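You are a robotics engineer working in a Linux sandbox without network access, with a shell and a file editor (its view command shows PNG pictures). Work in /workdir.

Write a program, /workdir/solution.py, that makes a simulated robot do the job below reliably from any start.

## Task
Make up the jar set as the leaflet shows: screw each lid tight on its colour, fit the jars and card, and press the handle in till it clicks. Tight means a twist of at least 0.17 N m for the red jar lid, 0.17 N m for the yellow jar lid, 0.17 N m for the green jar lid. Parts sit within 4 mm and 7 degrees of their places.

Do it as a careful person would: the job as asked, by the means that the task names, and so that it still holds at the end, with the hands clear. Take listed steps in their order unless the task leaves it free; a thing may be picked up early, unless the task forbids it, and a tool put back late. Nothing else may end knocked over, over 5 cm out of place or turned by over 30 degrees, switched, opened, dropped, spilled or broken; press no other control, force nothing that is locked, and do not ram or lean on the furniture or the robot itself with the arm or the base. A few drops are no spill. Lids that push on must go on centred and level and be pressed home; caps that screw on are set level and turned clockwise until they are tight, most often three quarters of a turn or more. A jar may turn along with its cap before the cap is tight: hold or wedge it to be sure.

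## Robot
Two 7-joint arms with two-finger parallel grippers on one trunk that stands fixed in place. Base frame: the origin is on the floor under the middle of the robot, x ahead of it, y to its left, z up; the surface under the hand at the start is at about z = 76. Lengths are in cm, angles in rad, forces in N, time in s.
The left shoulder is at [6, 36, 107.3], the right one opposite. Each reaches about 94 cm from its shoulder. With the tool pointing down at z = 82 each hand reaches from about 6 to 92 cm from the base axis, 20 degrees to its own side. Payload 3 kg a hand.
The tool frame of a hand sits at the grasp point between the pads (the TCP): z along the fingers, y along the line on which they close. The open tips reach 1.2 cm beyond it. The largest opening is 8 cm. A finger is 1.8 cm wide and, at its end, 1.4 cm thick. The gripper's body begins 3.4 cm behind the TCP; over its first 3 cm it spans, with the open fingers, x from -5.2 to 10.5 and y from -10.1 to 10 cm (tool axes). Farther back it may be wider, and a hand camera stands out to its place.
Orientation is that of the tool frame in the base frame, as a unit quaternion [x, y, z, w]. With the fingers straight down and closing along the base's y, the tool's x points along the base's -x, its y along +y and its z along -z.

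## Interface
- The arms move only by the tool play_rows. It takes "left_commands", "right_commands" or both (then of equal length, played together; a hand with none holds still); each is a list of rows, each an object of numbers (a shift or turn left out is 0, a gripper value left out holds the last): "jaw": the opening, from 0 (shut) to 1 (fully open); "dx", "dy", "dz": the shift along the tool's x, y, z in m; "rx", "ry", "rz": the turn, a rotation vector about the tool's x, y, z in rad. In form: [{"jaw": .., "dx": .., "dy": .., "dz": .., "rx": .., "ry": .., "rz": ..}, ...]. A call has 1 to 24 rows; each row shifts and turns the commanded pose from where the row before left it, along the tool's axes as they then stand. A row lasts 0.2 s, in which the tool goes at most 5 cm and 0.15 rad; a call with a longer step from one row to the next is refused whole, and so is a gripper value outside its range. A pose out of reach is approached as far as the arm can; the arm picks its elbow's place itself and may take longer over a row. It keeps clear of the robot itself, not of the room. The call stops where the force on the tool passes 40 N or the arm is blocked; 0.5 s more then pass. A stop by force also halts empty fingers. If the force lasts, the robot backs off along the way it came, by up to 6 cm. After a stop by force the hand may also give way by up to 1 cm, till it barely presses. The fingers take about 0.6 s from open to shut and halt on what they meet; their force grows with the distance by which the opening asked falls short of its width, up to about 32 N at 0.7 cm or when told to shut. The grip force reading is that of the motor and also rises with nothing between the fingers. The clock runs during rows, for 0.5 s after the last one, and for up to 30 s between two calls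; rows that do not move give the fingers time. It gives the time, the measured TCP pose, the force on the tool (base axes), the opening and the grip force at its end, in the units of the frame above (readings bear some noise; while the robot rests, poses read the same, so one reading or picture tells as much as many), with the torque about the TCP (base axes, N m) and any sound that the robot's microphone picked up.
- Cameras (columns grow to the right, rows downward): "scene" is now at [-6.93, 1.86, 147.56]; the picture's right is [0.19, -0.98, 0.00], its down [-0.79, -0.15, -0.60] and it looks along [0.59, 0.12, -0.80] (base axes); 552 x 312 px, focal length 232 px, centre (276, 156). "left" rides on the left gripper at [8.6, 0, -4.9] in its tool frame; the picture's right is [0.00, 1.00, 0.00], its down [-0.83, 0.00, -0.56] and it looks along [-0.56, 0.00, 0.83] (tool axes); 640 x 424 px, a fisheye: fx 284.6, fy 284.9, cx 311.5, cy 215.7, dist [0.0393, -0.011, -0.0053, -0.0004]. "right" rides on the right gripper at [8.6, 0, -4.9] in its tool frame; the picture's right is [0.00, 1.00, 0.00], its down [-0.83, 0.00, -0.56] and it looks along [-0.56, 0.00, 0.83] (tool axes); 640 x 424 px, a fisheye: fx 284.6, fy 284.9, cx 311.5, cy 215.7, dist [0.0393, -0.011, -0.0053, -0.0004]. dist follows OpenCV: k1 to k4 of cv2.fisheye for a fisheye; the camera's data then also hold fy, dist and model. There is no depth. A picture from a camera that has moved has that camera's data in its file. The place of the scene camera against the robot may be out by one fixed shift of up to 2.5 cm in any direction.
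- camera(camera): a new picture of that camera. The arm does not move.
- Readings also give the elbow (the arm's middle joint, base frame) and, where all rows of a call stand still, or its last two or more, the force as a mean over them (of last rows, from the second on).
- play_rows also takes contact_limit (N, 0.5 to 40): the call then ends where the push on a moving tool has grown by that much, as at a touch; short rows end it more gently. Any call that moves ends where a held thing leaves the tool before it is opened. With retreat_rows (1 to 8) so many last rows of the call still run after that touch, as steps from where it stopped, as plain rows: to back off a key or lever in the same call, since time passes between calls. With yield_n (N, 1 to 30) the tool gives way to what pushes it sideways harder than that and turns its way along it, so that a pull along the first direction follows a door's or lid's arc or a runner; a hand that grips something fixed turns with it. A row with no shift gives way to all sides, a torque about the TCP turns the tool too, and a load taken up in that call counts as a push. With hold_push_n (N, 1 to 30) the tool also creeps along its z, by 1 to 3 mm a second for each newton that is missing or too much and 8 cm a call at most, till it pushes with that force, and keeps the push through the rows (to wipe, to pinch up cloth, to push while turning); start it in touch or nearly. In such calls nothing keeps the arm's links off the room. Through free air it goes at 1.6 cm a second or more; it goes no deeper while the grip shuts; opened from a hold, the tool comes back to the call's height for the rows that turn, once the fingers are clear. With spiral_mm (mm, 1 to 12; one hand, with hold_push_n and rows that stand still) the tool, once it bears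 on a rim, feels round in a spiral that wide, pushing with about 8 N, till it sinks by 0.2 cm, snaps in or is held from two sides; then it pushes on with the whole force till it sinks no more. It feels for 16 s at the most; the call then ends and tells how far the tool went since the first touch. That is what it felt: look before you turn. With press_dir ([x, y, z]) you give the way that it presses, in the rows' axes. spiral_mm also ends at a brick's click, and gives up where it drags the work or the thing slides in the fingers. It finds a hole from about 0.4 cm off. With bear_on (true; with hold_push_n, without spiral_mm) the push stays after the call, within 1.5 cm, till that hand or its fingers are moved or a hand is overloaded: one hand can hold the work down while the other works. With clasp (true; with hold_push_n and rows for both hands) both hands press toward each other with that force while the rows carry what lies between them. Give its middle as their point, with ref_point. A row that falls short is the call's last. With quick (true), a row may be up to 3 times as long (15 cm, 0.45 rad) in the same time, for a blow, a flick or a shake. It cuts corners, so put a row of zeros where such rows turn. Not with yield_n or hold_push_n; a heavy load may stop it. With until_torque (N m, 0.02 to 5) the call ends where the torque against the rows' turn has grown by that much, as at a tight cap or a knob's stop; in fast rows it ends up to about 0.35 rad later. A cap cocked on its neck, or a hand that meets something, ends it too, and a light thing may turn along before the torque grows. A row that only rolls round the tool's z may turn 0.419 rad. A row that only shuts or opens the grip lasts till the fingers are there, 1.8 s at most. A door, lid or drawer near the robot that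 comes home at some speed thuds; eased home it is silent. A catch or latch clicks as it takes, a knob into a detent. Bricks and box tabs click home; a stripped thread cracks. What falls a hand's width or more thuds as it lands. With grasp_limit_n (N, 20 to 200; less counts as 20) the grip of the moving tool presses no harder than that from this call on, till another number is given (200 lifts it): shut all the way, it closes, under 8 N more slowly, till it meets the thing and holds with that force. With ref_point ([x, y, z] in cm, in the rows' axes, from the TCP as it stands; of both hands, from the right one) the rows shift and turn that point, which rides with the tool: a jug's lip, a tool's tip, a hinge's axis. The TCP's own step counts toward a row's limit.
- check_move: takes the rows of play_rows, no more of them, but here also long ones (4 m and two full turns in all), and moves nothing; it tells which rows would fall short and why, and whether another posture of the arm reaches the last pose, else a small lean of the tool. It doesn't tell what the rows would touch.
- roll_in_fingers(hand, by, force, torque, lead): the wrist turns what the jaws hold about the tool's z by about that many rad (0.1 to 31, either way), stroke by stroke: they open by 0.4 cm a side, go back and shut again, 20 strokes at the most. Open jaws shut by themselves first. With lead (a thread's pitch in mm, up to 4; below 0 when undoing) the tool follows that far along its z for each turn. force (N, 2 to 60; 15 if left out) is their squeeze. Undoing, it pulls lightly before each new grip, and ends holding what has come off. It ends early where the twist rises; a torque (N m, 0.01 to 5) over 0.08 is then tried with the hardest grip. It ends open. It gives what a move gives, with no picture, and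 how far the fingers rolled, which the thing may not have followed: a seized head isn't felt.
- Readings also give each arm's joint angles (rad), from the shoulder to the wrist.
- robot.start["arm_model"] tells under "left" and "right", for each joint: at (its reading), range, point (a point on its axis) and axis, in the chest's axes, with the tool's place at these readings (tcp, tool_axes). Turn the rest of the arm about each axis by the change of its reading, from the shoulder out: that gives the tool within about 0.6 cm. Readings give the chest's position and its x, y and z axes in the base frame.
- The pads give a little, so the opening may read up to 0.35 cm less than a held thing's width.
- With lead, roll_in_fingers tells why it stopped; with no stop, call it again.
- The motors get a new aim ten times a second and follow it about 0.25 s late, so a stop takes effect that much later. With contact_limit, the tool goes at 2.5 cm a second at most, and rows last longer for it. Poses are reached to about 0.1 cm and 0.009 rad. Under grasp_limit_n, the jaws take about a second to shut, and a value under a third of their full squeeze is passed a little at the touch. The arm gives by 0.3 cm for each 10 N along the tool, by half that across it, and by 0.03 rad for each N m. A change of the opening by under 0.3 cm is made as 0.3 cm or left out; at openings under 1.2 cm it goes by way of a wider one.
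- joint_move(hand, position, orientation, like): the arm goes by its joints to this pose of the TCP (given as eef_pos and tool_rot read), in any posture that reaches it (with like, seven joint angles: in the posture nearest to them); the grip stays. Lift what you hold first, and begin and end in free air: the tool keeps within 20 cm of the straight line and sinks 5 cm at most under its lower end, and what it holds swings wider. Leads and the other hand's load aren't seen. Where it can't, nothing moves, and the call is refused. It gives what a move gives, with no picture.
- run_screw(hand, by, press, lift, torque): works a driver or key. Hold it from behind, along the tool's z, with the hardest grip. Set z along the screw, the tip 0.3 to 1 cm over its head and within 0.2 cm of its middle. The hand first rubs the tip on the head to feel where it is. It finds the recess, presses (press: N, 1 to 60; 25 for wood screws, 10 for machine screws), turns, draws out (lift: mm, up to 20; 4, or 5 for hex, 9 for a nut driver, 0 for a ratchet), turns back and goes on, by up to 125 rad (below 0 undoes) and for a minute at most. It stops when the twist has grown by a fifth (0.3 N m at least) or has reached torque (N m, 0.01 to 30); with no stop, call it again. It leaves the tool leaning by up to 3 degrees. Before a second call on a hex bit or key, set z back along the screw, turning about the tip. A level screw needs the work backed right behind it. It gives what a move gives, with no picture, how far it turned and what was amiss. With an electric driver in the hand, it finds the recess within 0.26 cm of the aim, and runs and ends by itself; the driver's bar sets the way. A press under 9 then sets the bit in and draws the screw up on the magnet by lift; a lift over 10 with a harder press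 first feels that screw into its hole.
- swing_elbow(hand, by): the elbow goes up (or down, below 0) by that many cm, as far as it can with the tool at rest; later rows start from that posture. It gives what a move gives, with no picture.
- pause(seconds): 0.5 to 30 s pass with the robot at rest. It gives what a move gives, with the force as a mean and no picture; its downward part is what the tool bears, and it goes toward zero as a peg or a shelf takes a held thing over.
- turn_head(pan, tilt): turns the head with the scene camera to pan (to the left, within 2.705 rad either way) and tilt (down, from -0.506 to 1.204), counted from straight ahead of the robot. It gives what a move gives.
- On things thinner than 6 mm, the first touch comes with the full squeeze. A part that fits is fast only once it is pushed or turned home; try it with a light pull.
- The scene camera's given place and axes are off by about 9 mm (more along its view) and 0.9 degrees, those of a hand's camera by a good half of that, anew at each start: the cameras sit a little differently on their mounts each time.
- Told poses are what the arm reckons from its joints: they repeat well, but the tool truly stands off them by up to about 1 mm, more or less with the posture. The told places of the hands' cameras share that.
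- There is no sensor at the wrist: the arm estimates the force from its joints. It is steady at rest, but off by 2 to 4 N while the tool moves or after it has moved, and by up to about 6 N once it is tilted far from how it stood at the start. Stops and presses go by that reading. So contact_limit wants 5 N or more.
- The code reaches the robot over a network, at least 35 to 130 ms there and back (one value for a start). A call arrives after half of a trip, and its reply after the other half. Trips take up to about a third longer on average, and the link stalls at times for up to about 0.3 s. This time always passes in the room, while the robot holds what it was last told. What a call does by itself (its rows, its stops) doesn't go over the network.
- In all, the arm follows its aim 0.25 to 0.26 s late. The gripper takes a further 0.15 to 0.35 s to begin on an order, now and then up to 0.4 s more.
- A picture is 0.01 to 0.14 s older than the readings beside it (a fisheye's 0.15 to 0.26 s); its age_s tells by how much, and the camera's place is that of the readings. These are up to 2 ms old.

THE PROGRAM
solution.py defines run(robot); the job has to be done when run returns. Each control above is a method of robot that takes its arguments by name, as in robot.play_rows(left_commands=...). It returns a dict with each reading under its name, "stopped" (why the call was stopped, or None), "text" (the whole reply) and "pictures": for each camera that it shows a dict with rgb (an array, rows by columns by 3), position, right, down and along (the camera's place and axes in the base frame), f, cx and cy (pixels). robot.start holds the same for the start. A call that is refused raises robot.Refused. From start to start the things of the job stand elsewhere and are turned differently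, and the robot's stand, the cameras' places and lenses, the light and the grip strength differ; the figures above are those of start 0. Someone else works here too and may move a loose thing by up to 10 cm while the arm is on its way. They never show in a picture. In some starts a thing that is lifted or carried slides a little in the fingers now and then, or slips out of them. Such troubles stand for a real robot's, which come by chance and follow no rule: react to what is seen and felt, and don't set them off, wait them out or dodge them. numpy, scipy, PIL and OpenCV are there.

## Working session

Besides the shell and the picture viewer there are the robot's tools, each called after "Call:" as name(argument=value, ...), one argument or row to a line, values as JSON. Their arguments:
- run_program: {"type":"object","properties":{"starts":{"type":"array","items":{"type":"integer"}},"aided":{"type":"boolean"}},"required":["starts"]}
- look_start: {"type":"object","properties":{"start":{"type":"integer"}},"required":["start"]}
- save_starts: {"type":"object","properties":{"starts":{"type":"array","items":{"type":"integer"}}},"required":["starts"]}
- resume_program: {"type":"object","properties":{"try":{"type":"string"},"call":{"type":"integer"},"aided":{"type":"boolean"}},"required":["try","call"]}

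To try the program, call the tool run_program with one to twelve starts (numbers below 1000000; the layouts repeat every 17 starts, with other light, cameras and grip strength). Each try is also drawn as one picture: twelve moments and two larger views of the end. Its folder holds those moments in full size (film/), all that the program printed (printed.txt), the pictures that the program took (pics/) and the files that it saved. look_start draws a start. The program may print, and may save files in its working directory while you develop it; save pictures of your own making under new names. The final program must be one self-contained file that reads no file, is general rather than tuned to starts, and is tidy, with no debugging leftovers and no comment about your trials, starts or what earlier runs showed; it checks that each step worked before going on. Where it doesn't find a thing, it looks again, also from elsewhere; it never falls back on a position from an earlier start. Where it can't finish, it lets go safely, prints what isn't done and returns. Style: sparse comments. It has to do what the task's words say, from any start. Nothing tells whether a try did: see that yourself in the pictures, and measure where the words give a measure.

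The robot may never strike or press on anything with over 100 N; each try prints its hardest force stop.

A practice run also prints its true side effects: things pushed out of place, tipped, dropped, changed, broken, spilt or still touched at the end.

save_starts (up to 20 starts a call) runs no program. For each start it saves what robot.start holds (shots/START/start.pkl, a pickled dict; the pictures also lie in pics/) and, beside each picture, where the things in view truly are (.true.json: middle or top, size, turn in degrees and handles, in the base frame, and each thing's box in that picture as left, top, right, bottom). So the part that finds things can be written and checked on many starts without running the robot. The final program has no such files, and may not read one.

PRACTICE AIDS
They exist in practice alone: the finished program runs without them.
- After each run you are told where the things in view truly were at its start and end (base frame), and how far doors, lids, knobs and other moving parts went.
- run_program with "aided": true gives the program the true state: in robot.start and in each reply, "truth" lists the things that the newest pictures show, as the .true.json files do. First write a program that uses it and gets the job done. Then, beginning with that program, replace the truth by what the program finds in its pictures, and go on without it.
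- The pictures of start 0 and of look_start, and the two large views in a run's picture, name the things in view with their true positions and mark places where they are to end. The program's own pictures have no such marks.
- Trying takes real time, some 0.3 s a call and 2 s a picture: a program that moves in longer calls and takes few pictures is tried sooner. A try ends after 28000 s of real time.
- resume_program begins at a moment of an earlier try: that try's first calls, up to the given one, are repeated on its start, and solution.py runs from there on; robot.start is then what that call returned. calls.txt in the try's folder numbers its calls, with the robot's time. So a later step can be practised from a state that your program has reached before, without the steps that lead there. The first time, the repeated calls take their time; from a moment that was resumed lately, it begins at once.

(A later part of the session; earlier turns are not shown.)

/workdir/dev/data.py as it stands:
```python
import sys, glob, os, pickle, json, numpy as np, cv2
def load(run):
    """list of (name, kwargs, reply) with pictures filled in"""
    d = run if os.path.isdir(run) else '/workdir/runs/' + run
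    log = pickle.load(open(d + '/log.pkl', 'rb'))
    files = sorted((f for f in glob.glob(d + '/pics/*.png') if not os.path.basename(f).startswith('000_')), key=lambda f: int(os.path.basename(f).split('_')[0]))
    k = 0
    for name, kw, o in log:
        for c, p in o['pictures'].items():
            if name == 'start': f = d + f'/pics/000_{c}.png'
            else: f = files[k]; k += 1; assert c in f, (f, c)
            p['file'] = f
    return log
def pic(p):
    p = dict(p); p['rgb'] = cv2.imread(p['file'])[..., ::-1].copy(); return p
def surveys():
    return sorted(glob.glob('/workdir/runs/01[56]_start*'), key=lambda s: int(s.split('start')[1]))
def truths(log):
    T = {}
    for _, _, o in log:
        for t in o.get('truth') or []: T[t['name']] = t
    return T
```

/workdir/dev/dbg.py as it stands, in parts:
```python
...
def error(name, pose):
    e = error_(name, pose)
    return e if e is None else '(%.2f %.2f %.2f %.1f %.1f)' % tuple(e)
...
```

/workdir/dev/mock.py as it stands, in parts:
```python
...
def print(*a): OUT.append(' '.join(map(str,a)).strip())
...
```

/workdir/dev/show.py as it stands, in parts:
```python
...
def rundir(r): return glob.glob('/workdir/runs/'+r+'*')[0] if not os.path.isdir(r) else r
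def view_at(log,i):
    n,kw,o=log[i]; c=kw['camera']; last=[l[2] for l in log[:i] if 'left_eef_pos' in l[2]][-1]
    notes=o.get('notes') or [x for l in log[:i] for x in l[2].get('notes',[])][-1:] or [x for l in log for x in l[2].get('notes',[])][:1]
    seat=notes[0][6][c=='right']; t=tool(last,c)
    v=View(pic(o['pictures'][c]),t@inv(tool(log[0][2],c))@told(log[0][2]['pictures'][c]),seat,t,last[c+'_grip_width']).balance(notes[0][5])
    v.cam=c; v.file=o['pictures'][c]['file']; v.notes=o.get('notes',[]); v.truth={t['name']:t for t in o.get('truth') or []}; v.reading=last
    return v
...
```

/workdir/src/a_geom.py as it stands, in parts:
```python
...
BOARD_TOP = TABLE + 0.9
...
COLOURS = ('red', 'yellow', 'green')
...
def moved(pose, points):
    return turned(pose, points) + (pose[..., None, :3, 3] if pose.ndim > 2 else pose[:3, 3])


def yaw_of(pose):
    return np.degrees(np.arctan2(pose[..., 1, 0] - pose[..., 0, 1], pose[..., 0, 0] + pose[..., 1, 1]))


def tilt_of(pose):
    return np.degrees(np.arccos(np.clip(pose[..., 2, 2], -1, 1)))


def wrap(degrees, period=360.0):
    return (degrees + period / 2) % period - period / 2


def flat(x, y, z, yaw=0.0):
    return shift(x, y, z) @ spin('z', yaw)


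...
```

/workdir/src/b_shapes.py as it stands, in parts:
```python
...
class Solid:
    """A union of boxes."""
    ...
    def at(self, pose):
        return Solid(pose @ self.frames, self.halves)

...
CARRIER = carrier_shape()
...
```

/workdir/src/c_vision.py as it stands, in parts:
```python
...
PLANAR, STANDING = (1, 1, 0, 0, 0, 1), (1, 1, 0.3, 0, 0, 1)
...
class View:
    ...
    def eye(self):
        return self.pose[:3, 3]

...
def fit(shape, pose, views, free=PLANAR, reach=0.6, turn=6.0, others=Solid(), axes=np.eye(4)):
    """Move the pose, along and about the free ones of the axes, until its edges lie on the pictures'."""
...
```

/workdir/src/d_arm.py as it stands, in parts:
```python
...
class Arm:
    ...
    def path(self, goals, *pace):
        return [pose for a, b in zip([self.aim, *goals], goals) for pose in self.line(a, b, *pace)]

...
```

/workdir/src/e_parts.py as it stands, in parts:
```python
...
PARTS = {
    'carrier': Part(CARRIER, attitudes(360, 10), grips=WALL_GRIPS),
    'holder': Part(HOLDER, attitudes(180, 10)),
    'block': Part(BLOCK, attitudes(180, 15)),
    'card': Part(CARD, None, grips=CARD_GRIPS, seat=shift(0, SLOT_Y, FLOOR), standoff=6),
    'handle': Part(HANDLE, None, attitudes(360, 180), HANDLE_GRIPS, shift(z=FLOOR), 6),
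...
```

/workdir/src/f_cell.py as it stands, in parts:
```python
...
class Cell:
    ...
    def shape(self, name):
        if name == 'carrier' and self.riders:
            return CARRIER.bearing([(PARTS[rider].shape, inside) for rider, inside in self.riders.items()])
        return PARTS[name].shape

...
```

```bash
cd /workdir; for r in runs/022* runs/023*; do echo == $r; grep -E 'confirm (red|yellow|green) jar' $r/debug.txt | awk '{print}' | sed -E 's/ +/ /g; s/confirm //' | cut -c1-120; done | head -230 | tail -130
```

```text
[67] red jar was (0.05 0.09 0.11 -0.1 0.0) fit (0.09 0.03 0.11 -0.5 0.0) sh 0.92 n 22 lk 0.79
[71] yellow jar was (0.05 0.05 0.03 0.3 0.0) fit (0.05 -0.04 0.03 0.4 0.0) sh 1.00 n 12 lk 0.92
[89] yellow jar was (0.05 -0.02 0.11 0.0 0.0) fit (0.09 -0.04 0.11 -0.1 0.0) sh 0.84 n 16 lk 0.63
[93] green jar was (0.03 0.00 0.06 0.7 0.0) fit (0.03 0.02 0.06 0.6 0.0) sh 1.00 n 12 lk 0.67
[111] green jar was (0.03 -0.01 0.11 0.9 0.0) fit (0.05 -0.05 0.11 0.6 0.0) sh 0.79 n 15 lk 0.66
[124] red jar was (0.05 -0.09 0.11 -0.2 0.0) fit (0.06 -0.04 0.11 -0.2 0.0) sh 0.80 n 16 lk 0.68
[135] red jar was (0.10 -0.04 0.11 0.7 0.0) fit (0.10 -0.03 0.11 0.7 0.0) sh 0.80 n 16 lk 0.69
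[198] yellow jar was (0.07 0.05 0.06 0.2 0.0) fit (0.10 -0.01 0.06 -0.0 0.0) sh 0.82 n 14 lk 0.60
[286] green jar was (0.05 -0.03 0.10 0.7 0.0) fit (0.02 0.04 0.10 0.7 0.0) sh 1.00 n 24 lk 0.86
== runs/022_start1
[35] red jar was (0.07 -0.01 -0.01 -0.8 0.0) fit (0.10 0.03 -0.01 -0.9 0.0) sh 1.00 n 12 lk 0.88
[53] red jar was (0.01 0.00 0.13 -0.5 0.0) fit (0.02 0.06 0.13 -0.4 0.0) sh 0.96 n 23 lk 0.87
[57] yellow jar was (0.03 -0.05 0.01 0.2 0.0) fit (0.06 -0.03 0.01 0.1 0.0) sh 1.00 n 12 lk 0.91
[75] yellow jar was (-0.04 -0.01 0.13 -0.5 0.0) fit (-0.02 0.04 0.13 -0.5 0.0) sh 1.00 n 24 lk 0.85
[79] green jar was (0.06 0.01 -0.03 0.6 0.0) fit (0.07 -0.00 -0.03 0.5 0.0) sh 1.00 n 12 lk 0.89
[97] green jar was (0.03 0.02 0.13 0.4 0.0) fit (-0.01 -0.03 0.13 0.3 0.0) sh 1.00 n 24 lk 0.67
[108] red jar was (-0.01 0.01 0.13 -0.5 0.0) fit (0.01 -0.01 0.13 -0.5 0.0) sh 0.95 n 19 lk 0.71
[193] yellow jar was (0.05 0.15 0.09 -1.0 0.0) fit (-0.01 0.02 0.09 -0.9 0.0) sh 0.62 n 13 lk 0.69
[268] green jar was (0.08 0.08 0.09 -1.2 0.0) fit (0.08 0.00 0.09 -1.0 0.0) sh 0.88 n 21 lk 0.77
== runs/022_start14
[49] red jar was (0.04 -0.01 0.05 -0.4 0.0) fit (0.05 0.01 0.05 -0.3 0.0) sh 1.00 n 12 lk 0.89
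[67] red jar was (0.01 -0.02 0.05 -0.7 0.0) fit (0.05 -0.04 0.05 -0.7 0.0) sh 0.75 n 18 lk 0.72
[71] yellow jar was (0.03 -0.02 0.05 -0.2 0.0) fit (0.09 -0.04 0.05 -0.2 0.0) sh 1.00 n 12 lk 0.81
[90] yellow jar was (0.12 0.07 0.13 0.3 0.0) fit (0.09 0.07 0.13 0.2 0.0) sh 0.92 n 11 lk 0.80
[110] yellow jar was (0.09 0.09 0.11 1.4 0.0) fit (0.07 0.07 0.11 1.2 0.0) sh 1.00 n 12 lk 0.93
[128] yellow jar was (-0.01 0.08 0.05 0.2 0.0) fit (0.05 0.01 0.05 -0.1 0.0) sh 0.67 n 16 lk 0.70
[132] green jar was (0.09 0.01 0.05 0.5 0.0) fit (0.05 0.00 0.05 0.4 0.0) sh 1.00 n 12 lk 0.74
[150] green jar was (0.05 0.05 0.05 0.4 0.0) fit (0.07 0.01 0.05 0.3 0.0) sh 0.62 n 15 lk 0.73
[161] red jar was (0.06 0.11 0.05 -0.5 0.0) fit (0.04 0.05 0.05 -0.3 0.0) sh 0.63 n 12 lk 0.57
[172] red jar was (0.05 0.07 0.05 -0.5 0.0) fit (0.07 0.10 0.05 -0.6 0.0) sh 0.68 n 13 lk 0.62
[260] yellow jar was (-1.76 -1.38 0.15 0.0 0.0) fit (-1.70 -1.27 0.15 0.0 0.0) sh 0.47 n 9 lk 0.23
[271] yellow jar was (-1.64 -1.22 0.15 0.0 0.0) fit (-1.73 -1.30 0.15 -0.2 0.0) sh 0.60 n 12 lk 0.26
[298] yellow jar was (-1.60 -1.19 0.15 -0.2 0.0) fit (-1.74 -1.30 0.15 -0.2 0.0) sh 0.60 n 12 lk 0.26
[309] yellow jar was (-1.63 -1.20 0.15 -0.1 0.0) fit (-1.76 -1.33 0.15 -0.1 0.0) sh 0.60 n 12 lk 0.24
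[336] yellow jar was (-1.76 -1.34 0.15 -0.2 0.0) fit (-1.78 -1.41 0.15 -0.3 0.0) sh 0.55 n 11 lk 0.25
== runs/022_start5
[36] red jar was (0.02 -0.20 0.02 1.1 0.0) fit (0.07 -0.15 0.02 1.0 0.0) sh 1.00 n 12 lk 0.96
[53] red jar was (0.03 0.03 -0.03 0.9 0.3) fit (0.05 -0.05 -0.03 0.7 0.3) sh 1.00 n 12 lk 0.84
[71] red jar was (-0.09 0.04 0.11 -0.0 0.0) fit (-0.07 0.03 0.11 -0.0 0.0) sh 1.00 n 24 lk 0.90
[75] yellow jar was (0.00 0.00 -0.03 1.5 0.0) fit (0.03 -0.01 -0.03 1.5 0.0) sh 1.00 n 12 lk 0.90
[99] yellow jar was (0.03 -0.04 0.11 0.0 0.0) fit (0.01 -0.00 0.11 -0.2 0.0) sh 0.90 n 18 lk 0.79
[103] green jar was (0.00 -0.00 -0.02 1.0 0.0) fit (-0.01 0.04 -0.02 0.8 0.0) sh 1.00 n 12 lk 0.84
[121] green jar was (0.06 -0.04 0.11 0.9 0.0) fit (0.05 -0.04 0.11 0.3 0.0) sh 0.95 n 20 lk 0.76
[132] red jar was (-0.09 -0.05 0.11 -0.2 0.0) fit (-0.03 -0.06 0.11 -0.2 0.0) sh 0.96 n 23 lk 0.79
[207] yellow jar was (-0.08 0.01 0.11 -0.8 0.0) fit (-0.52 -0.04 0.11 -1.5 0.0) sh 0.81 n 13 lk 0.51
[218] yellow jar was (-0.51 -0.04 0.11 -1.5 0.0) fit (-0.51 -0.05 0.11 -1.5 0.0) sh 0.87 n 13 lk 0.55
[245] yellow jar was (-0.43 -0.05 0.11 -1.5 0.0) fit (0.05 0.01 0.11 0.1 0.0) sh 0.88 n 15 lk 0.79
[318] green jar was (-0.11 0.02 0.11 -0.5 0.0) fit (-0.54 0.11 0.11 -3.9 0.0) sh 0.71 n 10 lk 0.53
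[329] green jar was (-0.52 0.11 0.11 -4.0 0.0) fit (-0.51 0.08 0.11 -3.8 0.0) sh 0.83 n 10 lk 0.52
[356] green jar was (-0.55 0.06 0.11 -3.8 0.0) fit (-0.55 0.07 0.11 -1.4 0.0) sh 0.73 n 11 lk 0.53
[367] green jar was (-0.51 0.07 0.11 -1.4 0.0) fit (-0.48 0.05 0.11 -1.3 0.0) sh 0.79 n 11 lk 0.56
[394] green jar was (-0.51 0.04 0.11 -1.3 0.0) fit (-0.51 0.02 0.11 -1.3 0.0) sh 0.81 n 13 lk 0.54
== runs/023_start0
[35] red jar was (0.00 -0.00 0.04 0.5 0.0) fit (0.01 -0.04 0.04 0.3 0.0) sh 1.00 n 12 lk 0.73
[53] red jar was (0.08 -0.08 0.10 -0.3 0.0) fit (0.06 -0.03 0.10 -0.3 0.0) sh 0.88 n 21 lk 0.77
[57] yellow jar was (0.05 0.03 0.03 0.3 0.0) fit (0.05 -0.07 0.03 0.3 0.0) sh 1.00 n 12 lk 0.91
[79] yellow jar was (0.08 0.04 0.05 0.2 0.0) fit (0.08 -0.01 0.05 0.3 0.0) sh 1.00 n 12 lk 0.93
[85] red jar was (0.10 -0.00 0.10 -0.1 0.0) fit (0.11 -0.01 0.10 -0.1 0.0) sh 1.00 n 12 lk 0.86
[107] red jar was (0.08 0.09 0.10 -0.3 0.0) fit (0.08 0.07 0.10 -0.3 0.0) sh 1.00 n 12 lk 0.84
[107] yellow jar was (0.07 -0.02 0.10 0.1 0.0) fit (0.01 0.01 0.10 -0.1 0.0) sh 0.70 n 14 lk 0.64
[111] green jar was (0.01 0.02 0.00 0.3 0.0) fit (0.03 -0.02 0.00 0.2 0.0) sh 1.00 n 12 lk 0.68
[133] green jar was (-0.03 -0.01 0.01 0.9 0.0) fit (0.05 -0.02 0.01 0.7 0.0) sh 0.92 n 11 lk 0.67
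[139] red jar was (0.11 0.00 0.10 -0.4 0.0) fit (0.11 0.00 0.10 -0.4 0.0) sh 0.00 n 0 lk 0.48
[139] yellow jar was (0.03 -0.06 0.10 -0.2 0.0) fit (0.05 -0.02 0.10 -0.2 0.0) sh 0.92 n 11 lk 0.73
[151] red jar was (0.06 -0.09 0.10 -0.4 0.0) fit (0.06 -0.09 0.10 -0.4 0.0) sh 0.00 n 0 lk 0.45
[151] yellow jar was (0.01 -0.01 0.10 -0.2 0.0) fit (0.02 0.01 0.10 -0.1 0.0) sh 0.92 n 11 lk 0.70
[151] green jar was (0.01 0.06 0.10 0.8 0.0) fit (0.02 0.02 0.11 0.5 0.0) sh 0.85 n 17 lk 0.62
[161] red jar was (0.09 -0.06 0.10 -0.4 0.0) fit (0.06 -0.06 0.10 -0.4 0.0) sh 0.83 n 20 lk 0.74
[161] yellow jar was (0.04 0.03 0.10 -0.1 0.0) fit (0.01 -0.02 0.10 -1.4 0.0) sh 1.00 n 12 lk 0.73
[161] green jar was (0.04 0.04 0.11 0.5 0.0) fit (0.04 0.04 0.11 0.5 0.0) sh 0.00 n 0 lk 0.34
[267] red jar was (0.08 -0.06 0.08 3.3 0.0) fit (0.12 0.01 0.08 3.1 0.0) sh 0.88 n 7 lk 0.28
[267] yellow jar was (-0.02 0.02 0.08 -2.6 0.0) fit (-0.00 -0.15 0.08 -2.4 0.0) sh 0.88 n 15 lk 0.68
[267] green jar was (0.06 0.10 0.08 -0.8 0.0) fit (0.08 0.07 0.08 -0.8 0.0) sh 0.83 n 5 lk 0.70
[376] red jar was (0.08 -0.04 0.01 3.3 0.0) fit (0.08 -0.04 0.01 3.3 0.0) sh 0.00 n 0 lk 0.24
[376] yellow jar was (0.04 -0.06 0.01 4.6 0.0) fit (0.16 0.09 0.01 4.2 0.0) sh 0.75 n 6 lk 0.49
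[376] green jar was (0.17 0.13 0.02 -0.8 0.0) fit (0.07 -0.04 0.02 -0.7 0.0) sh 0.81 n 13 lk 0.70
[485] red jar was (0.15 -0.11 -0.08 3.1 0.0) fit (0.20 -0.02 -0.08 2.8 0.0) sh 0.83 n 10 lk 0.80
[485] yellow jar was (0.05 -0.21 -0.08 3.3 0.0) fit (-0.01 -0.12 -0.08 -1.6 0.0) sh 1.00 n 10 lk 0.78
[485] green jar was (0.05 -0.13 -0.07 3.0 0.0) fit (0.14 -0.08 -0.07 2.7 0.0) sh 0.83 n 10 lk 0.63
[497] red jar was (0.16 0.08 -0.08 2.7 0.0) fit (0.16 0.08 -0.08 2.6 0.0) sh 1.00 n 12 lk 0.78
[497] yellow jar was (-0.05 -0.01 -0.08 -1.7 0.0) fit (-0.06 0.01 -0.08 -1.8 0.0) sh 0.70 n 7 lk 0.52
[497] green jar was (0.09 0.04 -0.07 2.6 0.0) fit (-0.01 -0.01 -0.07 0.3 0.0) sh 0.92 n 11 lk 0.66
[513] red jar was (0.08 0.21 -0.08 3.2 0.0) fit (0.08 0.21 -0.08 3.2 0.0) sh 0.00 n 0 lk 0.33
[513] yellow jar was (-0.09 0.06 -0.08 -1.1 0.0) fit (-0.09 0.06 -0.08 -1.1 0.0) sh 0.00 n 0 lk 0.21
[513] green jar was (-0.02 -0.01 -0.07 0.8 0.0) fit (-0.02 -0.01 -0.07 0.8 0.0) sh 0.00 n 0 lk 0.26
[519] red jar was (0.09 0.15 -0.08 3.1 0.0) fit (0.09 0.15 -0.08 3.1 0.0) sh 0.00 n 0 lk 0.24
[519] yellow jar was (-0.08 -0.00 -0.08 -1.2 0.0) fit (-0.08 -0.00 -0.08 -1.2 0.0) sh 0.00 n 0 lk 0.30
[519] green jar was (-0.02 -0.06 -0.07 0.8 0.0) fit (-0.02 -0.06 -0.07 0.8 0.0) sh 0.00 n 0 lk 0.32
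[552] red jar was (0.14 0.16 -0.08 2.9 0.0) fit (0.15 0.10 -0.08 2.9 0.0) sh 0.45 n 5 lk 0.27
[552] yellow jar was (-0.04 0.03 -0.08 -1.4 0.0) fit (0.04 0.04 -0.08 -1.3 0.0) sh 0.80 n 8 lk 0.15
[552] green jar was (0.01 -0.01 -0.07 -0.4 0.0) fit (-0.02 0.07 -0.07 -0.4 0.0) sh 1.00 n 9 lk 0.36
== runs/023_start5
[36] red jar was (-2.55 -5.31 0.09 6.0 -0.0) fit (-2.75 -5.37 0.09 6.1 -0.0) sh 0.58 n 7 lk 0.11
[54] red jar was (0.04 -0.16 0.07 1.1 0.0) fit (0.07 -0.11 0.07 0.9 0.0) sh 1.00 n 12 lk 0.95
[71] red jar was (-0.11 0.01 0.05 1.0 0.0) fit (0.01 0.01 0.05 0.8 0.0) sh 1.00 n 12 lk 0.83
[93] red jar was (0.00 -0.02 0.06 1.0 0.0) fit (0.04 -0.03 0.06 1.0 0.0) sh 1.00 n 12 lk 0.90
[115] red jar was (-0.02 0.00 0.06 1.4 0.0) fit (0.04 -0.01 0.06 1.4 0.0) sh 1.00 n 12 lk 0.87
[133] red jar was (-0.05 -0.05 0.11 0.2 0.0) fit (0.05 -0.04 0.11 0.0 0.0) sh 1.00 n 24 lk 0.86
[137] yellow jar was (0.01 -0.01 -0.03 1.6 0.0) fit (0.04 -0.02 -0.03 1.4 0.0) sh 1.00 n 12 lk 0.90
[143] red jar was (-0.00 -0.02 0.11 -0.1 0.0) fit (0.00 -0.03 0.11 -0.1 0.0) sh 1.00 n 12 lk 0.92
[155] red jar was (-0.03 -0.04 0.11 0.0 0.0) fit (-0.02 -0.04 0.11 0.0 0.0) sh 1.00 n 12 lk 0.93
[155] yellow jar was (-0.05 0.08 0.11 1.1 0.0) fit (-0.07 0.05 0.11 0.8 0.0) sh 0.95 n 19 lk 0.79
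[159] green jar was (0.02 0.03 -0.03 1.1 0.0) fit (0.01 0.06 -0.03 0.9 0.0) sh 1.00 n 12 lk 0.80
[181] green jar was (0.02 -0.04 0.04 0.3 0.0) fit (-0.01 -0.02 0.04 0.2 0.0) sh 1.00 n 12 lk 0.82
[187] red jar was (0.05 -0.07 0.11 -0.1 0.0) fit (0.05 -0.07 0.11 -0.1 0.0) sh 0.00 n 0 lk 0.23
[187] yellow jar was (-0.00 0.00 0.11 0.6 0.0) fit (-0.04 0.01 0.11 0.6 0.0) sh 1.00 n 12 lk 0.95
[199] red jar was (0.08 -0.09 0.11 -0.0 0.0) fit (0.08 -0.09 0.11 -0.0 0.0) sh 0.00 n 0 lk 0.08
[199] yellow jar was (-0.02 0.00 0.11 0.6 0.0) fit (-0.02 -0.00 0.11 0.5 0.0) sh 1.00 n 12 lk 0.96
[199] green jar was (0.01 0.00 0.11 0.2 0.0) fit (0.02 -0.05 0.11 0.0 0.0) sh 0.95 n 19 lk 0.75
[209] red jar was (-0.01 -0.06 0.11 -0.2 0.0) fit (-0.01 -0.07 0.11 -0.3 0.0) sh 1.00 n 24 lk 0.79
[209] yellow jar was (-0.11 0.01 0.11 0.3 0.0) fit (-0.11 0.01 0.11 0.3 0.0) sh 0.00 n 0 lk 0.58
[209] green jar was (-0.07 -0.05 0.11 -0.1 0.0) fit (-0.07 -0.05 0.11 -0.1 0.0) sh 0.00 n 0 lk 0.00
[317] red jar was (0.20 -0.04 0.01 -1.8 0.0) fit (0.14 -0.05 0.01 -1.7 0.0) sh 1.00 n 9 lk 0.39
[317] yellow jar was (-0.09 -0.05 0.00 -0.1 0.0) fit (-0.05 -0.04 0.00 -0.3 0.0) sh 0.65 n 11 lk 0.64
[317] green jar was (-0.14 -0.03 0.01 -0.6 0.0) fit (-0.14 -0.03 0.01 -0.6 0.0) sh 0.00 n 0 lk 0.58
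[425] red jar was (0.11 -0.09 0.03 -1.9 0.0) fit (0.11 -0.09 0.03 -1.9 0.0) sh 0.00 n 0 lk 0.04
[425] yellow jar was (-0.07 -0.07 0.02 4.5 0.0) fit (-0.11 0.10 0.02 4.3 0.0) sh 1.00 n 9 lk 0.57
[425] green jar was (-0.16 -0.05 0.03 -0.8 0.0) fit (-0.50 0.01 0.03 -1.0 0.0) sh 0.71 n 12 lk 0.51
[476] red jar was (0.11 -0.14 0.03 -1.8 0.0) fit (0.09 -0.14 0.03 -1.5 0.0) sh 1.00 n 10 lk 0.54
[476] yellow jar was (-0.11 0.05 0.02 4.3 0.0) fit (-0.11 0.09 0.02 4.2 0.0) sh 1.00 n 9 lk 0.53
[476] green jar was (-0.50 0.07 0.03 -1.0 0.0) fit (-0.37 -0.07 0.03 1.3 0.0) sh 0.83 n 10 lk 0.57
[591] red jar was (-0.02 -0.05 0.05 -1.3 0.0) fit (-0.04 -0.06 0.05 -1.3 0.0) sh 1.00 n 10 lk 0.29
[591] yellow jar was (-0.12 0.11 0.05 -6.6 0.0) fit (-0.09 -0.08 0.05 -1.0 0.0) sh 1.00 n 9 lk 0.36
[591] green jar was (-0.43 -0.09 0.05 7.5 0.0) fit (-0.11 -0.07 0.05 -0.1 0.0) sh 0.92 n 11 lk 0.61
[606] red jar was (0.16 -0.05 0.05 -1.3 0.0) fit (0.10 -0.05 0.05 -1.3 0.0) sh 1.00 n 12 lk 0.80
[606] yellow jar was (0.09 -0.07 0.05 -1.0 0.0) fit (0.08 -0.09 0.05 -0.8 0.0) sh 1.00 n 10 lk 0.81
[606] green jar was (0.07 -0.06 0.05 -0.1 0.0) fit (0.02 -0.05 0.05 -0.1 0.0) sh 0.93 n 14 lk 0.65
[618] red jar was (0.03 -0.07 0.05 -1.3 0.0) fit (0.03 -0.08 0.05 -1.1 0.0) sh 1.00 n 12 lk 0.81
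[618] yellow jar was (0.00 -0.01 0.05 -0.8 0.0) fit (-0.02 -0.02 0.05 -0.8 0.0) sh 0.90 n 9 lk 0.63
[618] green jar was (0.05 -0.07 0.05 -1.1 0.0) fit (0.04 -0.08 0.05 -1.0 0.0) sh 0.88 n 14 lk 0.66
```

```bash
cd /workdir; for r in runs/023*; do echo == $r; grep -E 'confirm carrier|drag|short|refound carrier' $r/debug.txt | sed -E 's/ +/ /g; s/confirm //' | cut -c1-120; done
```

```text
== runs/023_start0
[41] carrier was (0.11 -0.01 0.05 0.0 0.0) fit (0.14 0.07 0.05 0.1 0.0) sh 0.78 n 54 lk 0.88
[44] carrier was (0.14 0.07 0.05 0.1 0.0) fit (0.13 -0.02 0.05 -0.3 0.0) sh 0.71 n 20 lk 0.68
[47] short -0.01 [0. 0.] 
[53] carrier was (0.13 -0.02 0.05 -0.3 0.0) fit (0.09 0.06 0.05 -0.1 0.0) sh 0.71 n 70 lk 0.88
[85] carrier was (0.09 0.06 0.05 -0.1 0.0) fit (0.16 0.08 0.05 0.1 0.0) sh 0.72 n 68 lk 0.76
[88] carrier was (0.16 0.08 0.05 0.1 0.0) fit (0.16 0.08 0.05 0.1 0.0) sh 0.00 n 0 lk 0.47
[91] short 1.69 [0. 0.] 
[96] short 1.74 [0. 0.15] 
[101] short 0.00 [ 0. -0.15] 
[107] carrier was (0.16 -0.02 0.05 0.1 0.0) fit (0.11 0.08 0.05 -0.1 0.0) sh 0.75 n 77 lk 0.76
[139] carrier was (0.11 0.08 0.05 -0.1 0.0) fit (0.12 0.02 0.05 -0.2 0.0) sh 0.70 n 59 lk 0.69
[142] carrier was (0.12 0.02 0.05 -0.2 0.0) fit (0.12 0.02 0.05 -0.2 0.0) sh 0.00 n 0 lk 0.29
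[145] short -0.03 [0. 0.] heard: thud
[151] carrier was (0.12 0.02 0.05 -0.2 0.0) fit (0.08 0.03 0.05 -0.1 0.0) sh 0.83 n 55 lk 0.62
[161] carrier was (0.08 0.03 0.05 -0.1 0.0) fit (0.10 0.05 0.05 -0.2 0.0) sh 0.78 n 81 lk 0.57
[164] carrier was (0.10 0.05 0.05 -0.2 0.0) fit (0.07 0.01 0.05 -0.3 0.0) sh 0.77 n 81 lk 0.58
[167] short 0.08 [0. 0.] heard: thud
[247] carrier was (1.97 -0.79 0.05 17.7 0.0) fit (1.85 -0.65 0.05 17.2 0.0) sh 0.45 n 54 lk 0.34
[257] refound carrier was (0.10 0.07 0.03 -0.4 0.0)
[267] carrier was (0.10 0.07 0.03 -0.4 0.0) fit (0.14 0.08 0.03 -0.4 0.0) sh 0.75 n 98 lk 0.69
[270] carrier was (0.14 0.08 0.03 -0.4 0.0) fit (0.14 0.12 0.03 -0.6 0.0) sh 0.66 n 79 lk 0.68
[273] short 0.16 [0. 0.] heard: thud
[355] carrier was (-0.26 -0.68 0.03 20.4 0.0) fit (-0.31 -0.53 0.03 20.1 0.0) sh 0.40 n 51 lk 0.31
[365] refound carrier was (0.20 0.14 -0.04 -0.2 0.0)
[376] carrier was (0.20 0.14 -0.04 -0.2 0.0) fit (0.23 0.15 -0.04 -0.4 0.0) sh 0.69 n 75 lk 0.68
[379] carrier was (0.23 0.15 -0.04 -0.4 0.0) fit (0.24 0.12 -0.04 -0.5 0.0) sh 0.59 n 75 lk 0.63
[382] short 0.18 [0. 0.] heard: thud
[462] carrier was (-1.86 2.32 -0.04 25.5 0.0) fit (-2.03 2.26 -0.04 25.0 0.0) sh 0.33 n 36 lk 0.31
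[472] refound carrier was (0.25 0.03 -0.13 -0.3 0.0)
[485] carrier was (0.25 0.03 -0.13 -0.3 0.0) fit (0.25 -0.02 -0.13 -0.7 0.0) sh 0.76 n 142 lk 0.80
[488] carrier was (0.25 -0.02 -0.13 -0.7 0.0) fit (0.18 0.01 -0.13 -0.5 0.0) sh 0.54 n 66 lk 0.54
[491] short 0.72 [0. 0.] heard: thud
[497] carrier was (0.18 -0.09 -0.13 0.5 0.0) fit (0.21 0.09 -0.13 0.2 0.0) sh 0.84 n 143 lk 0.79
[513] carrier was (0.21 0.09 -0.13 0.2 0.0) fit (0.16 0.16 -0.13 0.8 0.0) sh 0.64 n 55 lk 0.48
[516] carrier was (0.16 0.16 -0.13 0.8 0.0) fit (0.17 0.61 -0.13 0.3 0.0) sh 0.80 n 12 lk 0.02
[519] carrier was (0.16 0.16 -0.13 0.8 0.0) fit (0.16 0.10 -0.13 0.8 0.0) sh 0.80 n 74 lk 0.45
[522] carrier was (0.16 0.10 -0.13 0.8 0.0) fit (0.16 0.10 -0.13 0.8 0.0) sh 0.00 n 0 lk 0.27
[525] short 1.70 [0. 0.] 
[530] short 1.75 [0. 0.15] 
[535] short 2.12 [ 0. -0.15] 
[540] short 1.95 [0.17 0. ] 
[545] short 0.13 [-0.17 0. ] 
[552] carrier was (0.16 0.10 -0.13 -0.2 0.0) fit (0.21 0.13 -0.13 -0.4 0.0) sh 0.75 n 92 lk 0.57
== runs/023_start5
[64] short -0.07 [0. 0.] 
[121] carrier was (0.03 -0.03 0.06 0.3 0.0) fit (0.00 0.00 0.06 0.2 0.0) sh 0.85 n 58 lk 0.91
[124] carrier was (0.00 0.00 0.06 0.2 0.0) fit (0.11 -0.00 0.06 0.2 0.0) sh 0.93 n 67 lk 0.91
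[127] short -0.15 [0. 0.] 
[133] carrier was (0.01 0.10 0.06 0.2 0.0) fit (0.02 0.07 0.06 0.2 0.0) sh 0.86 n 67 lk 0.93
[143] carrier was (0.02 0.07 0.06 0.2 0.0) fit (-0.03 0.07 0.06 0.1 0.0) sh 0.92 n 66 lk 0.78
[146] carrier was (-0.03 0.07 0.06 0.1 0.0) fit (-0.03 0.03 0.06 0.2 0.0) sh 1.00 n 7 lk 0.58
[149] short -0.14 [0. 0.] 
[155] carrier was (-0.03 0.07 0.06 0.1 0.0) fit (-0.06 0.09 0.06 0.3 0.0) sh 0.90 n 69 lk 0.69
[187] carrier was (-0.06 0.09 0.06 0.3 0.0) fit (0.01 0.04 0.06 0.2 0.0) sh 0.95 n 55 lk 0.62
[190] carrier was (0.01 0.04 0.06 0.2 0.0) fit (0.01 0.04 0.06 0.2 0.0) sh 0.00 n 0 lk 0.46
[193] short -0.06 [0. 0.] 
[199] carrier was (0.01 0.04 0.06 0.2 0.0) fit (0.03 0.04 0.06 0.3 0.0) sh 1.00 n 42 lk 0.56
[209] carrier was (0.03 0.04 0.06 0.3 0.0) fit (-0.06 0.05 0.06 0.1 0.0) sh 0.88 n 82 lk 0.55
[212] carrier was (-0.06 0.05 0.06 0.1 0.0) fit (-0.04 0.07 0.06 0.1 0.0) sh 0.82 n 83 lk 0.60
[215] short -0.12 [0. 0.] 
[296] carrier was (0.46 1.57 0.06 16.1 0.0) fit (0.63 1.56 0.06 15.9 0.0) sh 0.45 n 41 lk 0.19
[306] refound carrier was (0.07 0.01 -0.05 0.7 0.0)
[317] carrier was (0.07 0.01 -0.05 0.7 0.0) fit (0.03 0.04 -0.05 0.7 0.0) sh 0.78 n 101 lk 0.66
[320] carrier was (0.03 0.04 -0.05 0.7 0.0) fit (0.05 0.01 -0.05 0.6 0.0) sh 0.80 n 91 lk 0.75
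[323] short 0.02 [0. 0.] 
[405] carrier was (0.45 -0.19 -0.05 29.6 0.0) fit (0.34 -0.37 -0.05 30.3 0.0) sh 0.47 n 62 lk 0.29
[415] refound carrier was (0.07 0.06 -0.03 0.5 0.0)
[425] carrier was (0.07 0.06 -0.03 0.5 0.0) fit (0.05 0.06 -0.03 0.5 0.0) sh 0.77 n 86 lk 0.69
[428] carrier was (0.05 0.06 -0.03 0.5 0.0) fit (0.06 0.03 -0.03 0.5 0.0) sh 0.77 n 78 lk 0.62
[431] short 0.65 [0. 0.] 
[436] short 0.81 [0. 0.15] 
[441] short 0.77 [ 0. -0.15] 
[446] short 0.75 [0.17 0. ] 
[451] short 0.78 [-0.17 0. ] 
[456] short 0.82 [0.18 0.18] 
[461] short 0.73 [-0.18 -0.18] 
[466] short 0.58 [ 0.18 -0.18] 
[471] short 0.93 [-0.18 0.18] 
[476] carrier was (0.06 0.03 -0.03 0.5 0.0) fit (0.05 0.02 -0.03 0.5 0.0) sh 0.90 n 111 lk 0.69
[479] carrier was (0.05 0.02 -0.03 0.5 0.0) fit (0.09 0.05 -0.03 0.2 0.0) sh 0.86 n 85 lk 0.68
[482] short 0.70 [0. 0.] 
[487] short 0.30 [0. 0.15] 
[568] carrier was (-1.41 -1.85 -0.03 22.2 0.0) fit (-1.23 -1.94 -0.03 21.7 0.0) sh 0.46 n 46 lk 0.41
[578] refound carrier was (0.07 0.01 -0.04 0.3 0.0)
[578] drag ['yellow jar', 'red jar'] left [0. 0.] 24.999999999999993
[581] carrier was (0.07 0.01 -0.04 0.3 0.0) fit (0.03 -0.03 -0.04 -0.1 0.0) sh 0.88 n 79 lk 0.57
[591] carrier was (0.07 -0.23 0.00 9.3 0.0) fit (-0.05 0.03 0.00 -0.3 0.0) sh 0.81 n 143 lk 0.76
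[606] carrier was (-0.05 0.03 0.00 -0.3 0.0) fit (0.13 0.03 0.00 -0.3 0.0) sh 0.88 n 157 lk 0.81
[609] carrier was (0.13 0.03 0.00 -0.3 0.0) fit (0.12 -0.06 0.00 -0.4 0.0) sh 0.78 n 95 lk 0.59
[612] short 0.56 [0. 0.] 
[618] carrier was (0.22 0.04 0.00 -0.4 0.0) fit (0.06 0.01 0.00 -0.3 0.0) sh 0.88 n 149 lk 0.82
[618] drag ['yellow jar', 'red jar'] left [-3. -8.] 7.105427357601002e-15
[623] carrier was (0.06 0.01 0.00 -0.3 0.0) fit (-0.01 0.02 0.00 -0.5 0.0) sh 0.73 n 88 lk 0.43
[639] refound carrier was (-0.00 -0.01 -0.05 -0.2 0.0)
[639] drag ['yellow jar', 'red jar'] left [-6. -4.] -24.999999999999993
[642] carrier was (-0.00 -0.01 -0.05 -0.2 0.0) fit (-0.00 0.02 -0.05 -0.2 0.0) sh 0.69 n 83 lk 0.43
[658] refound carrier was (-0.01 0.00 -0.00 -0.1 0.0)
[658] drag ['yellow jar', 'red jar'] left [-6. -4.] -25.000000000000014
[661] carrier was (-0.01 0.00 -0.00 -0.1 0.0) fit (-0.05 -0.00 -0.00 -0.5 0.0) sh 0.76 n 91 lk 0.43
[677] refound carrier was (-0.02 0.00 -0.01 -0.1 0.0)
[677] drag ['yellow jar', 'red jar'] left [-6. -4.] -25.0
[680] carrier was (-0.02 0.00 -0.01 -0.1 0.0) fit (-0.04 0.02 -0.01 -0.4 0.0) sh 0.74 n 90 lk 0.44
[696] refound carrier was (-0.00 0.02 -0.00 -0.1 0.0)
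[696] drag ['yellow jar', 'red jar'] left [-6. -4.] -25.0
[699] carrier was (-0.00 0.02 -0.00 -0.1 0.0) fit (-0.04 0.02 -0.00 -0.5 0.0) sh 0.80 n 96 lk 0.43
[715] refound carrier was (-0.00 0.02 -0.03 -0.1 0.0)
[715] drag ['yellow jar', 'red jar'] left [-6. -4.] -25.000000000000007
[718] carrier was (-0.00 0.02 -0.03 -0.1 0.0) fit (-0.03 0.01 -0.03 -0.5 0.0) sh 0.69 n 83 lk 0.43
[734] refound carrier was (-0.01 -0.00 -0.01 -0.2 0.0)
[734] drag ['yellow jar', 'red jar'] left [-6. -4.] -24.999999999999993
[737] carrier was (-0.01 -0.00 -0.01 -0.2 0.0) fit (-0.00 -0.00 -0.01 -0.4 0.0) sh 0.74 n 89 lk 0.42
[753] refound carrier was (0.00 0.02 -0.03 -0.1 0.0)
[753] drag ['yellow jar', 'red jar'] left [-6. -4.] -25.0
[756] carrier was (0.00 0.02 -0.03 -0.1 0.0) fit (-0.01 0.00 -0.03 -0.4 0.0) sh 0.72 n 84 lk 0.43
[772] refound carrier was (-0.02 0.02 -0.00 -0.1 0.0)
```

```bash
cd /workdir; cat dev/vis.py; cat > dev/exp1.py <<'EOF'
import sys; sys.path.insert(0,'/workdir/dev')
from show import *
from dbgnames import *
rows=[]
for r in sys.argv[1:]:
    log=load(rundir(r)); T={}
    for i,(n,kw,o) in enumerate(log):
        for t in o.get('truth') or []: T[t['name']]=t
        if n!='camera': continue
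        ns=[x for x in o.get('notes',[]) if x[0]=='confirm' and x[1]=='carrier']
        if not ns or 'wooden jar carrier' not in {t['name'] for t in o['truth']}: continue
        _,_,was,got,where,board,seats,riders=ns[0]
        e0=err('carrier',was,T)
        if np.abs(e0[:2]).max()>0.5: continue
        v=view_at(log,i)
        oth=sum((PARTS[k].shape.bulk.at(p) for k,p in where.items() if k!='carrier'),Solid())
        st=flat(was[0,3],was[1,3],BOARD_TOP,yaw_of(was))
        f=fit(CARRIER,st,[v],PLANAR,0.3,2,oth)
        if f.count<10: continue
        e1=err('carrier',got,T); e2=err('carrier',f.pose,T)
        d=was[:2,3]-v.eye[:2]; d/=np.linalg.norm(d)
        print(r,i,v.cam[0],len(riders),'comp %5.2f %5.2f %5.2f %4.1f'%tuple(e1[:4]),'| alone %5.2f %5.2f %4.1f'%tuple(e2[[0,1,3]]),'n',f.count,'sh %.2f'%f.share,'dir %.0f'%np.degrees(np.arctan2(d[1],d[0])),'cyaw %.0f'%yaw_of(was))
        rows.append(np.r_[e1[[0,1,3]],e2[[0,1,3]]])
rows=np.array(rows); print(np.sqrt((rows**2).mean(0)).round(3), rows.mean(0).round(3))
EOF
cat > dev/dbgnames.py <<'EOF'
from vis import *
NAMES = {'carrier': 'wooden jar carrier', 'card': 'whale card', 'handle': 'carrying handle', 'block': 'slotted block', 'holder': 'handle holder',
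         **{c + ' jar': c + ' sweet jar' for c in COLOURS}, **{c + ' lid': c + ' jar lid' for c in COLOURS}}
def err(name, pose, T):
    t = T.get(NAMES[name])
    if not t: return None
    mid = {'carrier': (0, -0.91, 1.5), 'card': (0, 0, 2.3), 'handle': (0, 0, 6.4), 'block': (0, 0, .85), 'holder': (0, 0, 1.05)}.get(name, (0, 0, 3.65) if 'jar' in name else (0, 0, .8))
    per = 90 if 'jar' in name else 360 if name in ('carrier', 'card') else 180
    return np.r_[moved(pose, np.array(mid, float)) - t['centre'], 0 if 'lid' in name else wrap(yaw_of(pose) - t['yaw'], per), tilt_of(pose) - t['tilt']]
EOF
python dev/exp1.py 023_start0 023_start5 022_start1 022_start14 021 020
```

```text
import sys, time; sys.path.insert(0,'/workdir/dev')
from data import *
for f in ('a_geom','b_shapes','c_vision'): exec(compile(open(f'/workdir/src/{f}.py').read(), f, 'exec'))
def tool(o,h):
    T=shift(*o[h+'_eef_pos']); T[:3,:3]=Rotation.from_quat(o[h+'_tool_rot']).as_matrix(); return T
def told(p):
    T=shift(*p['position']); T[:3,:3]=Rotation.from_matrix(np.stack([p[k] for k in ('right','down','along')],1)).as_matrix(); return T
def views_of(log, mounts=None):
    last=log[0][2]; out=[]
    for n,kw,o in log:
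        if 'left_eef_pos' in o: last=o
        for c,p in o['pictures'].items():
            hd=() if c=='scene' else (tool(last,c),last[c+'_grip_width'])
            tl=told(p) if c=='scene' else tool(last,c)@inv(tool(log[0][2],c))@told(log[0][2]['pictures'][c])
            v=View(pic(p),tl,np.eye(4) if not mounts or c not in mounts else mounts[c],*hd); v.truth={t['name']:t for t in o.get('truth') or []}; v.cam=c; v.first=n=='start'; v.file=p['file']; out.append(v)
    return out
def vec(T): return np.r_[T[:3,3],np.degrees(rotvec(T))]
def draw(v,items,scale=3,crop=None,others=Solid(),pad=25,size=None):
    im=cv2.imread(v.file)[...,::-1]
    E=[(Edges(s,p,v,0.2,others),s,p) for s,p in items]
    if crop:
        uv=v.project(np.vstack([moved(p,s.edges).reshape(-1,3) for s,p in items])); lo=np.clip(uv.min(0)-pad,0,[630,414]).astype(int); hi=np.clip(uv.max(0)+pad,lo+10,[640,424]).astype(int)
    else: lo=np.array([0,0]); hi=np.array(im.shape[1::-1])
    if size: scale=size/max(hi-lo)
    im=cv2.resize(im[lo[1]:hi[1],lo[0]:hi[0]],None,fx=scale,fy=scale,interpolation=cv2.INTER_CUBIC)
    for e,s,p in E:
        for a,b in moved(p,s.edges[e.index]):
            q=((v.project(np.array([a*.75+b*.25,a*.25+b*.75]))-lo+.5)*scale-.5)*16
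            cv2.line(im,tuple(q[0].astype(int)),tuple(q[1].astype(int)),(0,255,255),1,cv2.LINE_AA,4)
    return im[::-1,::-1] if v.cam!='scene' else im
def save(rows,f='/workdir/tmp/a.png'):
    R=[]
    for r in rows:
        h=max(i.shape[0] for i in r); R.append(np.hstack([np.pad(i,((0,h-i.shape[0]),(0,4),(0,0))) for i in r]))
    w=max(r.shape[1] for r in R); cv2.imwrite(f,np.vstack([np.pad(r,((0,4),(0,w-r.shape[1]),(0,0))) for r in R])[...,::-1])
np.set_printoptions(precision=2,suppress=True,linewidth=170)
NAMES={'carrier':'wooden jar carrier','card':'whale card','handle':'carrying handle','block':'slotted block','holder':'handle holder',**{c+' jar':c+' sweet jar' for c in COLOURS},**{c+' lid':c+' jar lid' for c in COLOURS}}
def error(name,pose,T):
    t=T[NAMES[name]]; mid={'carrier':(0,-0.91,1.5),'card':(0,0,2.3),'handle':(0,0,6.4),'block':(0,0,.85),'holder':(0,0,1.05)}.get(name,(0,0,3.65) if 'jar' in name else (0,0,.8))
    d=moved(pose,np.array(mid,float))-t['centre']; per=90 if 'jar' in name else 360 if name=='carrier' else 180
    return np.r_[d,0 if 'lid' in name else wrap(yaw_of(pose)-t['yaw'],per),tilt_of(pose)-t['tilt']]
023_start0 41 l 0 comp  0.14  0.07  0.05  0.1 | alone  0.17  0.07  0.1 n 52 sh 0.75 dir -61 cyaw -90
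023_start0 44 l 0 comp  0.13 -0.02  0.05 -0.3 | alone  0.04 -0.03 -0.8 n 16 sh 0.57 dir -92 cyaw -90
023_start0 53 l 0 comp  0.09  0.06  0.05 -0.1 | alone  0.11  0.05 -0.1 n 65 sh 0.66 dir -61 cyaw -90
023_start0 85 l 1 comp  0.16  0.08  0.05  0.1 | alone  0.17  0.11  0.1 n 54 sh 0.64 dir -46 cyaw -90
023_start0 107 l 1 comp  0.11  0.08  0.05 -0.1 | alone  0.12  0.10 -0.1 n 64 sh 0.71 dir -45 cyaw -90
023_start0 139 l 2 comp  0.12  0.02  0.05 -0.2 | alone  0.13 -0.02 -0.1 n 45 sh 0.66 dir -16 cyaw -90
023_start0 151 l 2 comp  0.08  0.03  0.05 -0.1 | alone  0.09  0.02 -0.1 n 42 sh 0.79 dir -16 cyaw -90
023_start0 161 l 3 comp  0.10  0.05  0.05 -0.2 | alone  0.11  0.04 -0.2 n 53 sh 0.74 dir -60 cyaw -90
023_start0 164 l 3 comp  0.07  0.01  0.05 -0.3 | alone  0.07  0.00 -0.3 n 63 sh 0.73 dir -66 cyaw -90
023_start0 267 l 4 comp  0.14  0.08  0.03 -0.4 | alone  0.14  0.06 -0.6 n 54 sh 0.79 dir -64 cyaw -108
023_start0 270 l 4 comp  0.14  0.12  0.03 -0.6 | alone  0.15  0.15 -0.6 n 53 sh 0.79 dir -66 cyaw -108
023_start0 376 l 5 comp  0.23  0.15 -0.04 -0.4 | alone  0.16  0.06 -0.5 n 41 sh 0.80 dir -54 cyaw -129
023_start0 379 l 5 comp  0.24  0.12 -0.04 -0.5 | alone  0.18  0.08 -0.5 n 36 sh 0.72 dir -39 cyaw -129
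023_start0 485 l 6 comp  0.25 -0.02 -0.13 -0.7 | alone  0.18 -0.01 -0.6 n 58 sh 0.82 dir -96 cyaw -155
023_start0 488 l 6 comp  0.18  0.01 -0.13 -0.5 | alone  0.15  0.06 -0.6 n 38 sh 0.90 dir -121 cyaw -156
023_start0 497 l 6 comp  0.21  0.09 -0.13  0.2 | alone  0.14  0.12  0.3 n 49 sh 0.84 dir -94 cyaw -156
023_start0 552 r 7 comp  0.21  0.13 -0.13 -0.4 | alone -0.05 -0.00 -0.5 n 37 sh 0.97 dir 72 cyaw -155
023_start5 121 l 0 comp  0.00  0.00  0.06  0.2 | alone -0.02 -0.02  0.2 n 53 sh 0.78 dir -106 cyaw -5
023_start5 124 l 0 comp  0.11 -0.00  0.06  0.2 | alone  0.21 -0.04  0.2 n 58 sh 0.81 dir -56 cyaw -5
023_start5 133 l 0 comp  0.02  0.07  0.06  0.2 | alone  0.03  0.05  0.2 n 65 sh 0.82 dir -36 cyaw -5
023_start5 143 l 1 comp -0.03  0.07  0.06  0.1 | alone -0.05  0.05  0.0 n 48 sh 0.83 dir -51 cyaw -5
023_start5 155 l 1 comp -0.06  0.09  0.06  0.3 | alone -0.08  0.07  0.3 n 54 sh 0.87 dir -52 cyaw -5
023_start5 187 l 2 comp  0.01  0.04  0.06  0.2 | alone  0.11  0.02  0.1 n 40 sh 0.93 dir -83 cyaw -5
023_start5 199 l 2 comp  0.03  0.04  0.06  0.3 | alone  0.03  0.02  0.3 n 29 sh 1.00 dir -83 cyaw -5
023_start5 209 l 3 comp -0.06  0.05  0.06  0.1 | alone -0.04  0.06  0.1 n 56 sh 0.88 dir 27 cyaw -5
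023_start5 212 l 3 comp -0.04  0.07  0.06  0.1 | alone -0.02  0.07  0.1 n 65 sh 0.77 dir 21 cyaw -5
023_start5 317 l 4 comp  0.03  0.04 -0.05  0.7 | alone -0.02  0.05  0.5 n 57 sh 0.85 dir 27 cyaw -20
023_start5 320 l 4 comp  0.05  0.01 -0.05  0.6 | alone -0.08  0.05  0.5 n 49 sh 0.74 dir 26 cyaw -20
023_start5 405 l 4 comp  0.34 -0.37 -0.05 30.3 | alone  0.19 -0.44 30.9 n 45 sh 0.62 dir 28 cyaw -20
023_start5 425 l 5 comp  0.05  0.06 -0.03  0.5 | alone  0.05  0.05  0.4 n 44 sh 0.88 dir 29 cyaw -50
023_start5 428 l 5 comp  0.06  0.03 -0.03  0.5 | alone  0.05  0.02  0.5 n 37 sh 0.79 dir 48 cyaw -50
023_start5 476 l 5 comp  0.05  0.02 -0.03  0.5 | alone  0.03  0.04  0.4 n 46 sh 0.90 dir 39 cyaw -49
023_start5 479 l 5 comp  0.09  0.05 -0.03  0.2 | alone  0.07  0.06  0.2 n 44 sh 0.80 dir 61 cyaw -50
023_start5 581 l 6 comp  0.03 -0.03 -0.04 -0.1 | alone  0.00  0.05  0.5 n 12 sh 1.00 dir -71 cyaw -72
023_start5 591 l 6 comp -0.05  0.03  0.00 -0.3 | alone -0.11 -0.14 12.6 n 42 sh 0.55 dir -1 cyaw -47
023_start5 606 r 6 comp  0.13  0.03  0.00 -0.3 | alone  0.09  0.14 -0.3 n 49 sh 0.83 dir 12 cyaw -56
023_start5 609 r 6 comp  0.12 -0.06  0.00 -0.4 | alone  0.09 -0.04 -0.4 n 35 sh 0.97 dir -9 cyaw -56
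023_start5 618 r 6 comp  0.06  0.01  0.00 -0.3 | alone  0.03  0.09 -0.2 n 39 sh 0.78 dir 18 cyaw -56Traceback (most recent call last):
  File "/workdir/dev/exp1.py", line 12, in <module>
    _,_,was,got,where,board,seats,riders=ns[0]
    ^^^^^^^^^^^^^^^^^^^^^^^^^^^^^^^^^^^^
ValueError: not enough values to unpack (expected 8, got 7)
```

```bash
cd /workdir; cat > dev/exp1.py <<'EOF'
import sys; sys.path.insert(0,'/workdir/dev')
from show import *
rows=[]
for r in sys.argv[1:]:
    log=load(rundir(r)); T={}
    for i,(n,kw,o) in enumerate(log):
        for t in o.get('truth') or []: T[t['name']]=t
        if n!='camera': continue
        ns=[x for x in o.get('notes',[]) if x[0]=='confirm' and x[1]=='carrier']
        if not ns: continue
        _,_,was,got,where,board,seats=ns[0][:7]
        e0=error('carrier',was,T)
        if np.abs(e0[:2]).max()>0.5 or abs(e0[3])>2: continue
        v=view_at(log,i)
        oth=sum((PARTS[k].shape.bulk.at(p) for k,p in where.items() if k!='carrier'),Solid())
        st=flat(was[0,3],was[1,3],BOARD_TOP,yaw_of(was))
        f=fit(CARRIER,st,[v],PLANAR,0.3,2,oth)
        e1=error('carrier',got,T); e2=error('carrier',f.pose,T)
        d=was[:2,3]-v.eye[:2]; d/=np.linalg.norm(d)
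        if r=='023_start0' and i>490: print(r,i,v.cam[0],'comp %5.2f %5.2f %5.2f %4.1f'%tuple(e1[:4]),'| alone %5.2f %5.2f %4.1f'%tuple(e2[[0,1,3]]),'n',f.count,'sh %.2f'%f.share,'dir %.0f'%np.degrees(np.arctan2(d[1],d[0])),'cyaw %.0f'%yaw_of(was))
        if f.count>=10: rows.append(np.r_[e1[[0,1,3]],e2[[0,1,3]]])
rows=np.array(rows); print(np.sqrt((rows**2).mean(0)).round(3), rows.mean(0).round(3))
EOF
python dev/exp1.py 023_start0 023_start5 022_start1 022_start14 022_start0 022_start5 021 020; python dev/show.py 023_start0 2 1.3 513 516 519 522
```

```text
023_start0 497 l comp  0.21  0.09 -0.13  0.2 | alone  0.14  0.12  0.3 n 49 sh 0.84 dir -94 cyaw -156
023_start0 513 r comp  0.16  0.16 -0.13  0.8 | alone  0.21  0.09  0.2 n 0 sh 0.00 dir 71 cyaw -156
023_start0 516 r comp  0.17  0.61 -0.13  0.3 | alone  0.16  0.16  0.8 n 0 sh 0.00 dir 27 cyaw -155
023_start0 519 r comp  0.16  0.10 -0.13  0.8 | alone  0.16  0.16  0.8 n 0 sh 0.00 dir 73 cyaw -155
023_start0 522 r comp  0.16  0.10 -0.13  0.8 | alone  0.16  0.10  0.8 n 0 sh 0.00 dir 26 cyaw -155
023_start0 552 r comp  0.21  0.13 -0.13 -0.4 | alone -0.05 -0.00 -0.5 n 37 sh 0.97 dir 72 cyaw -155
[0.07 0.08 0.32 0.09 0.09 0.41] [ 0.01  0.03 -0.08  0.    0.04 -0.09]
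```

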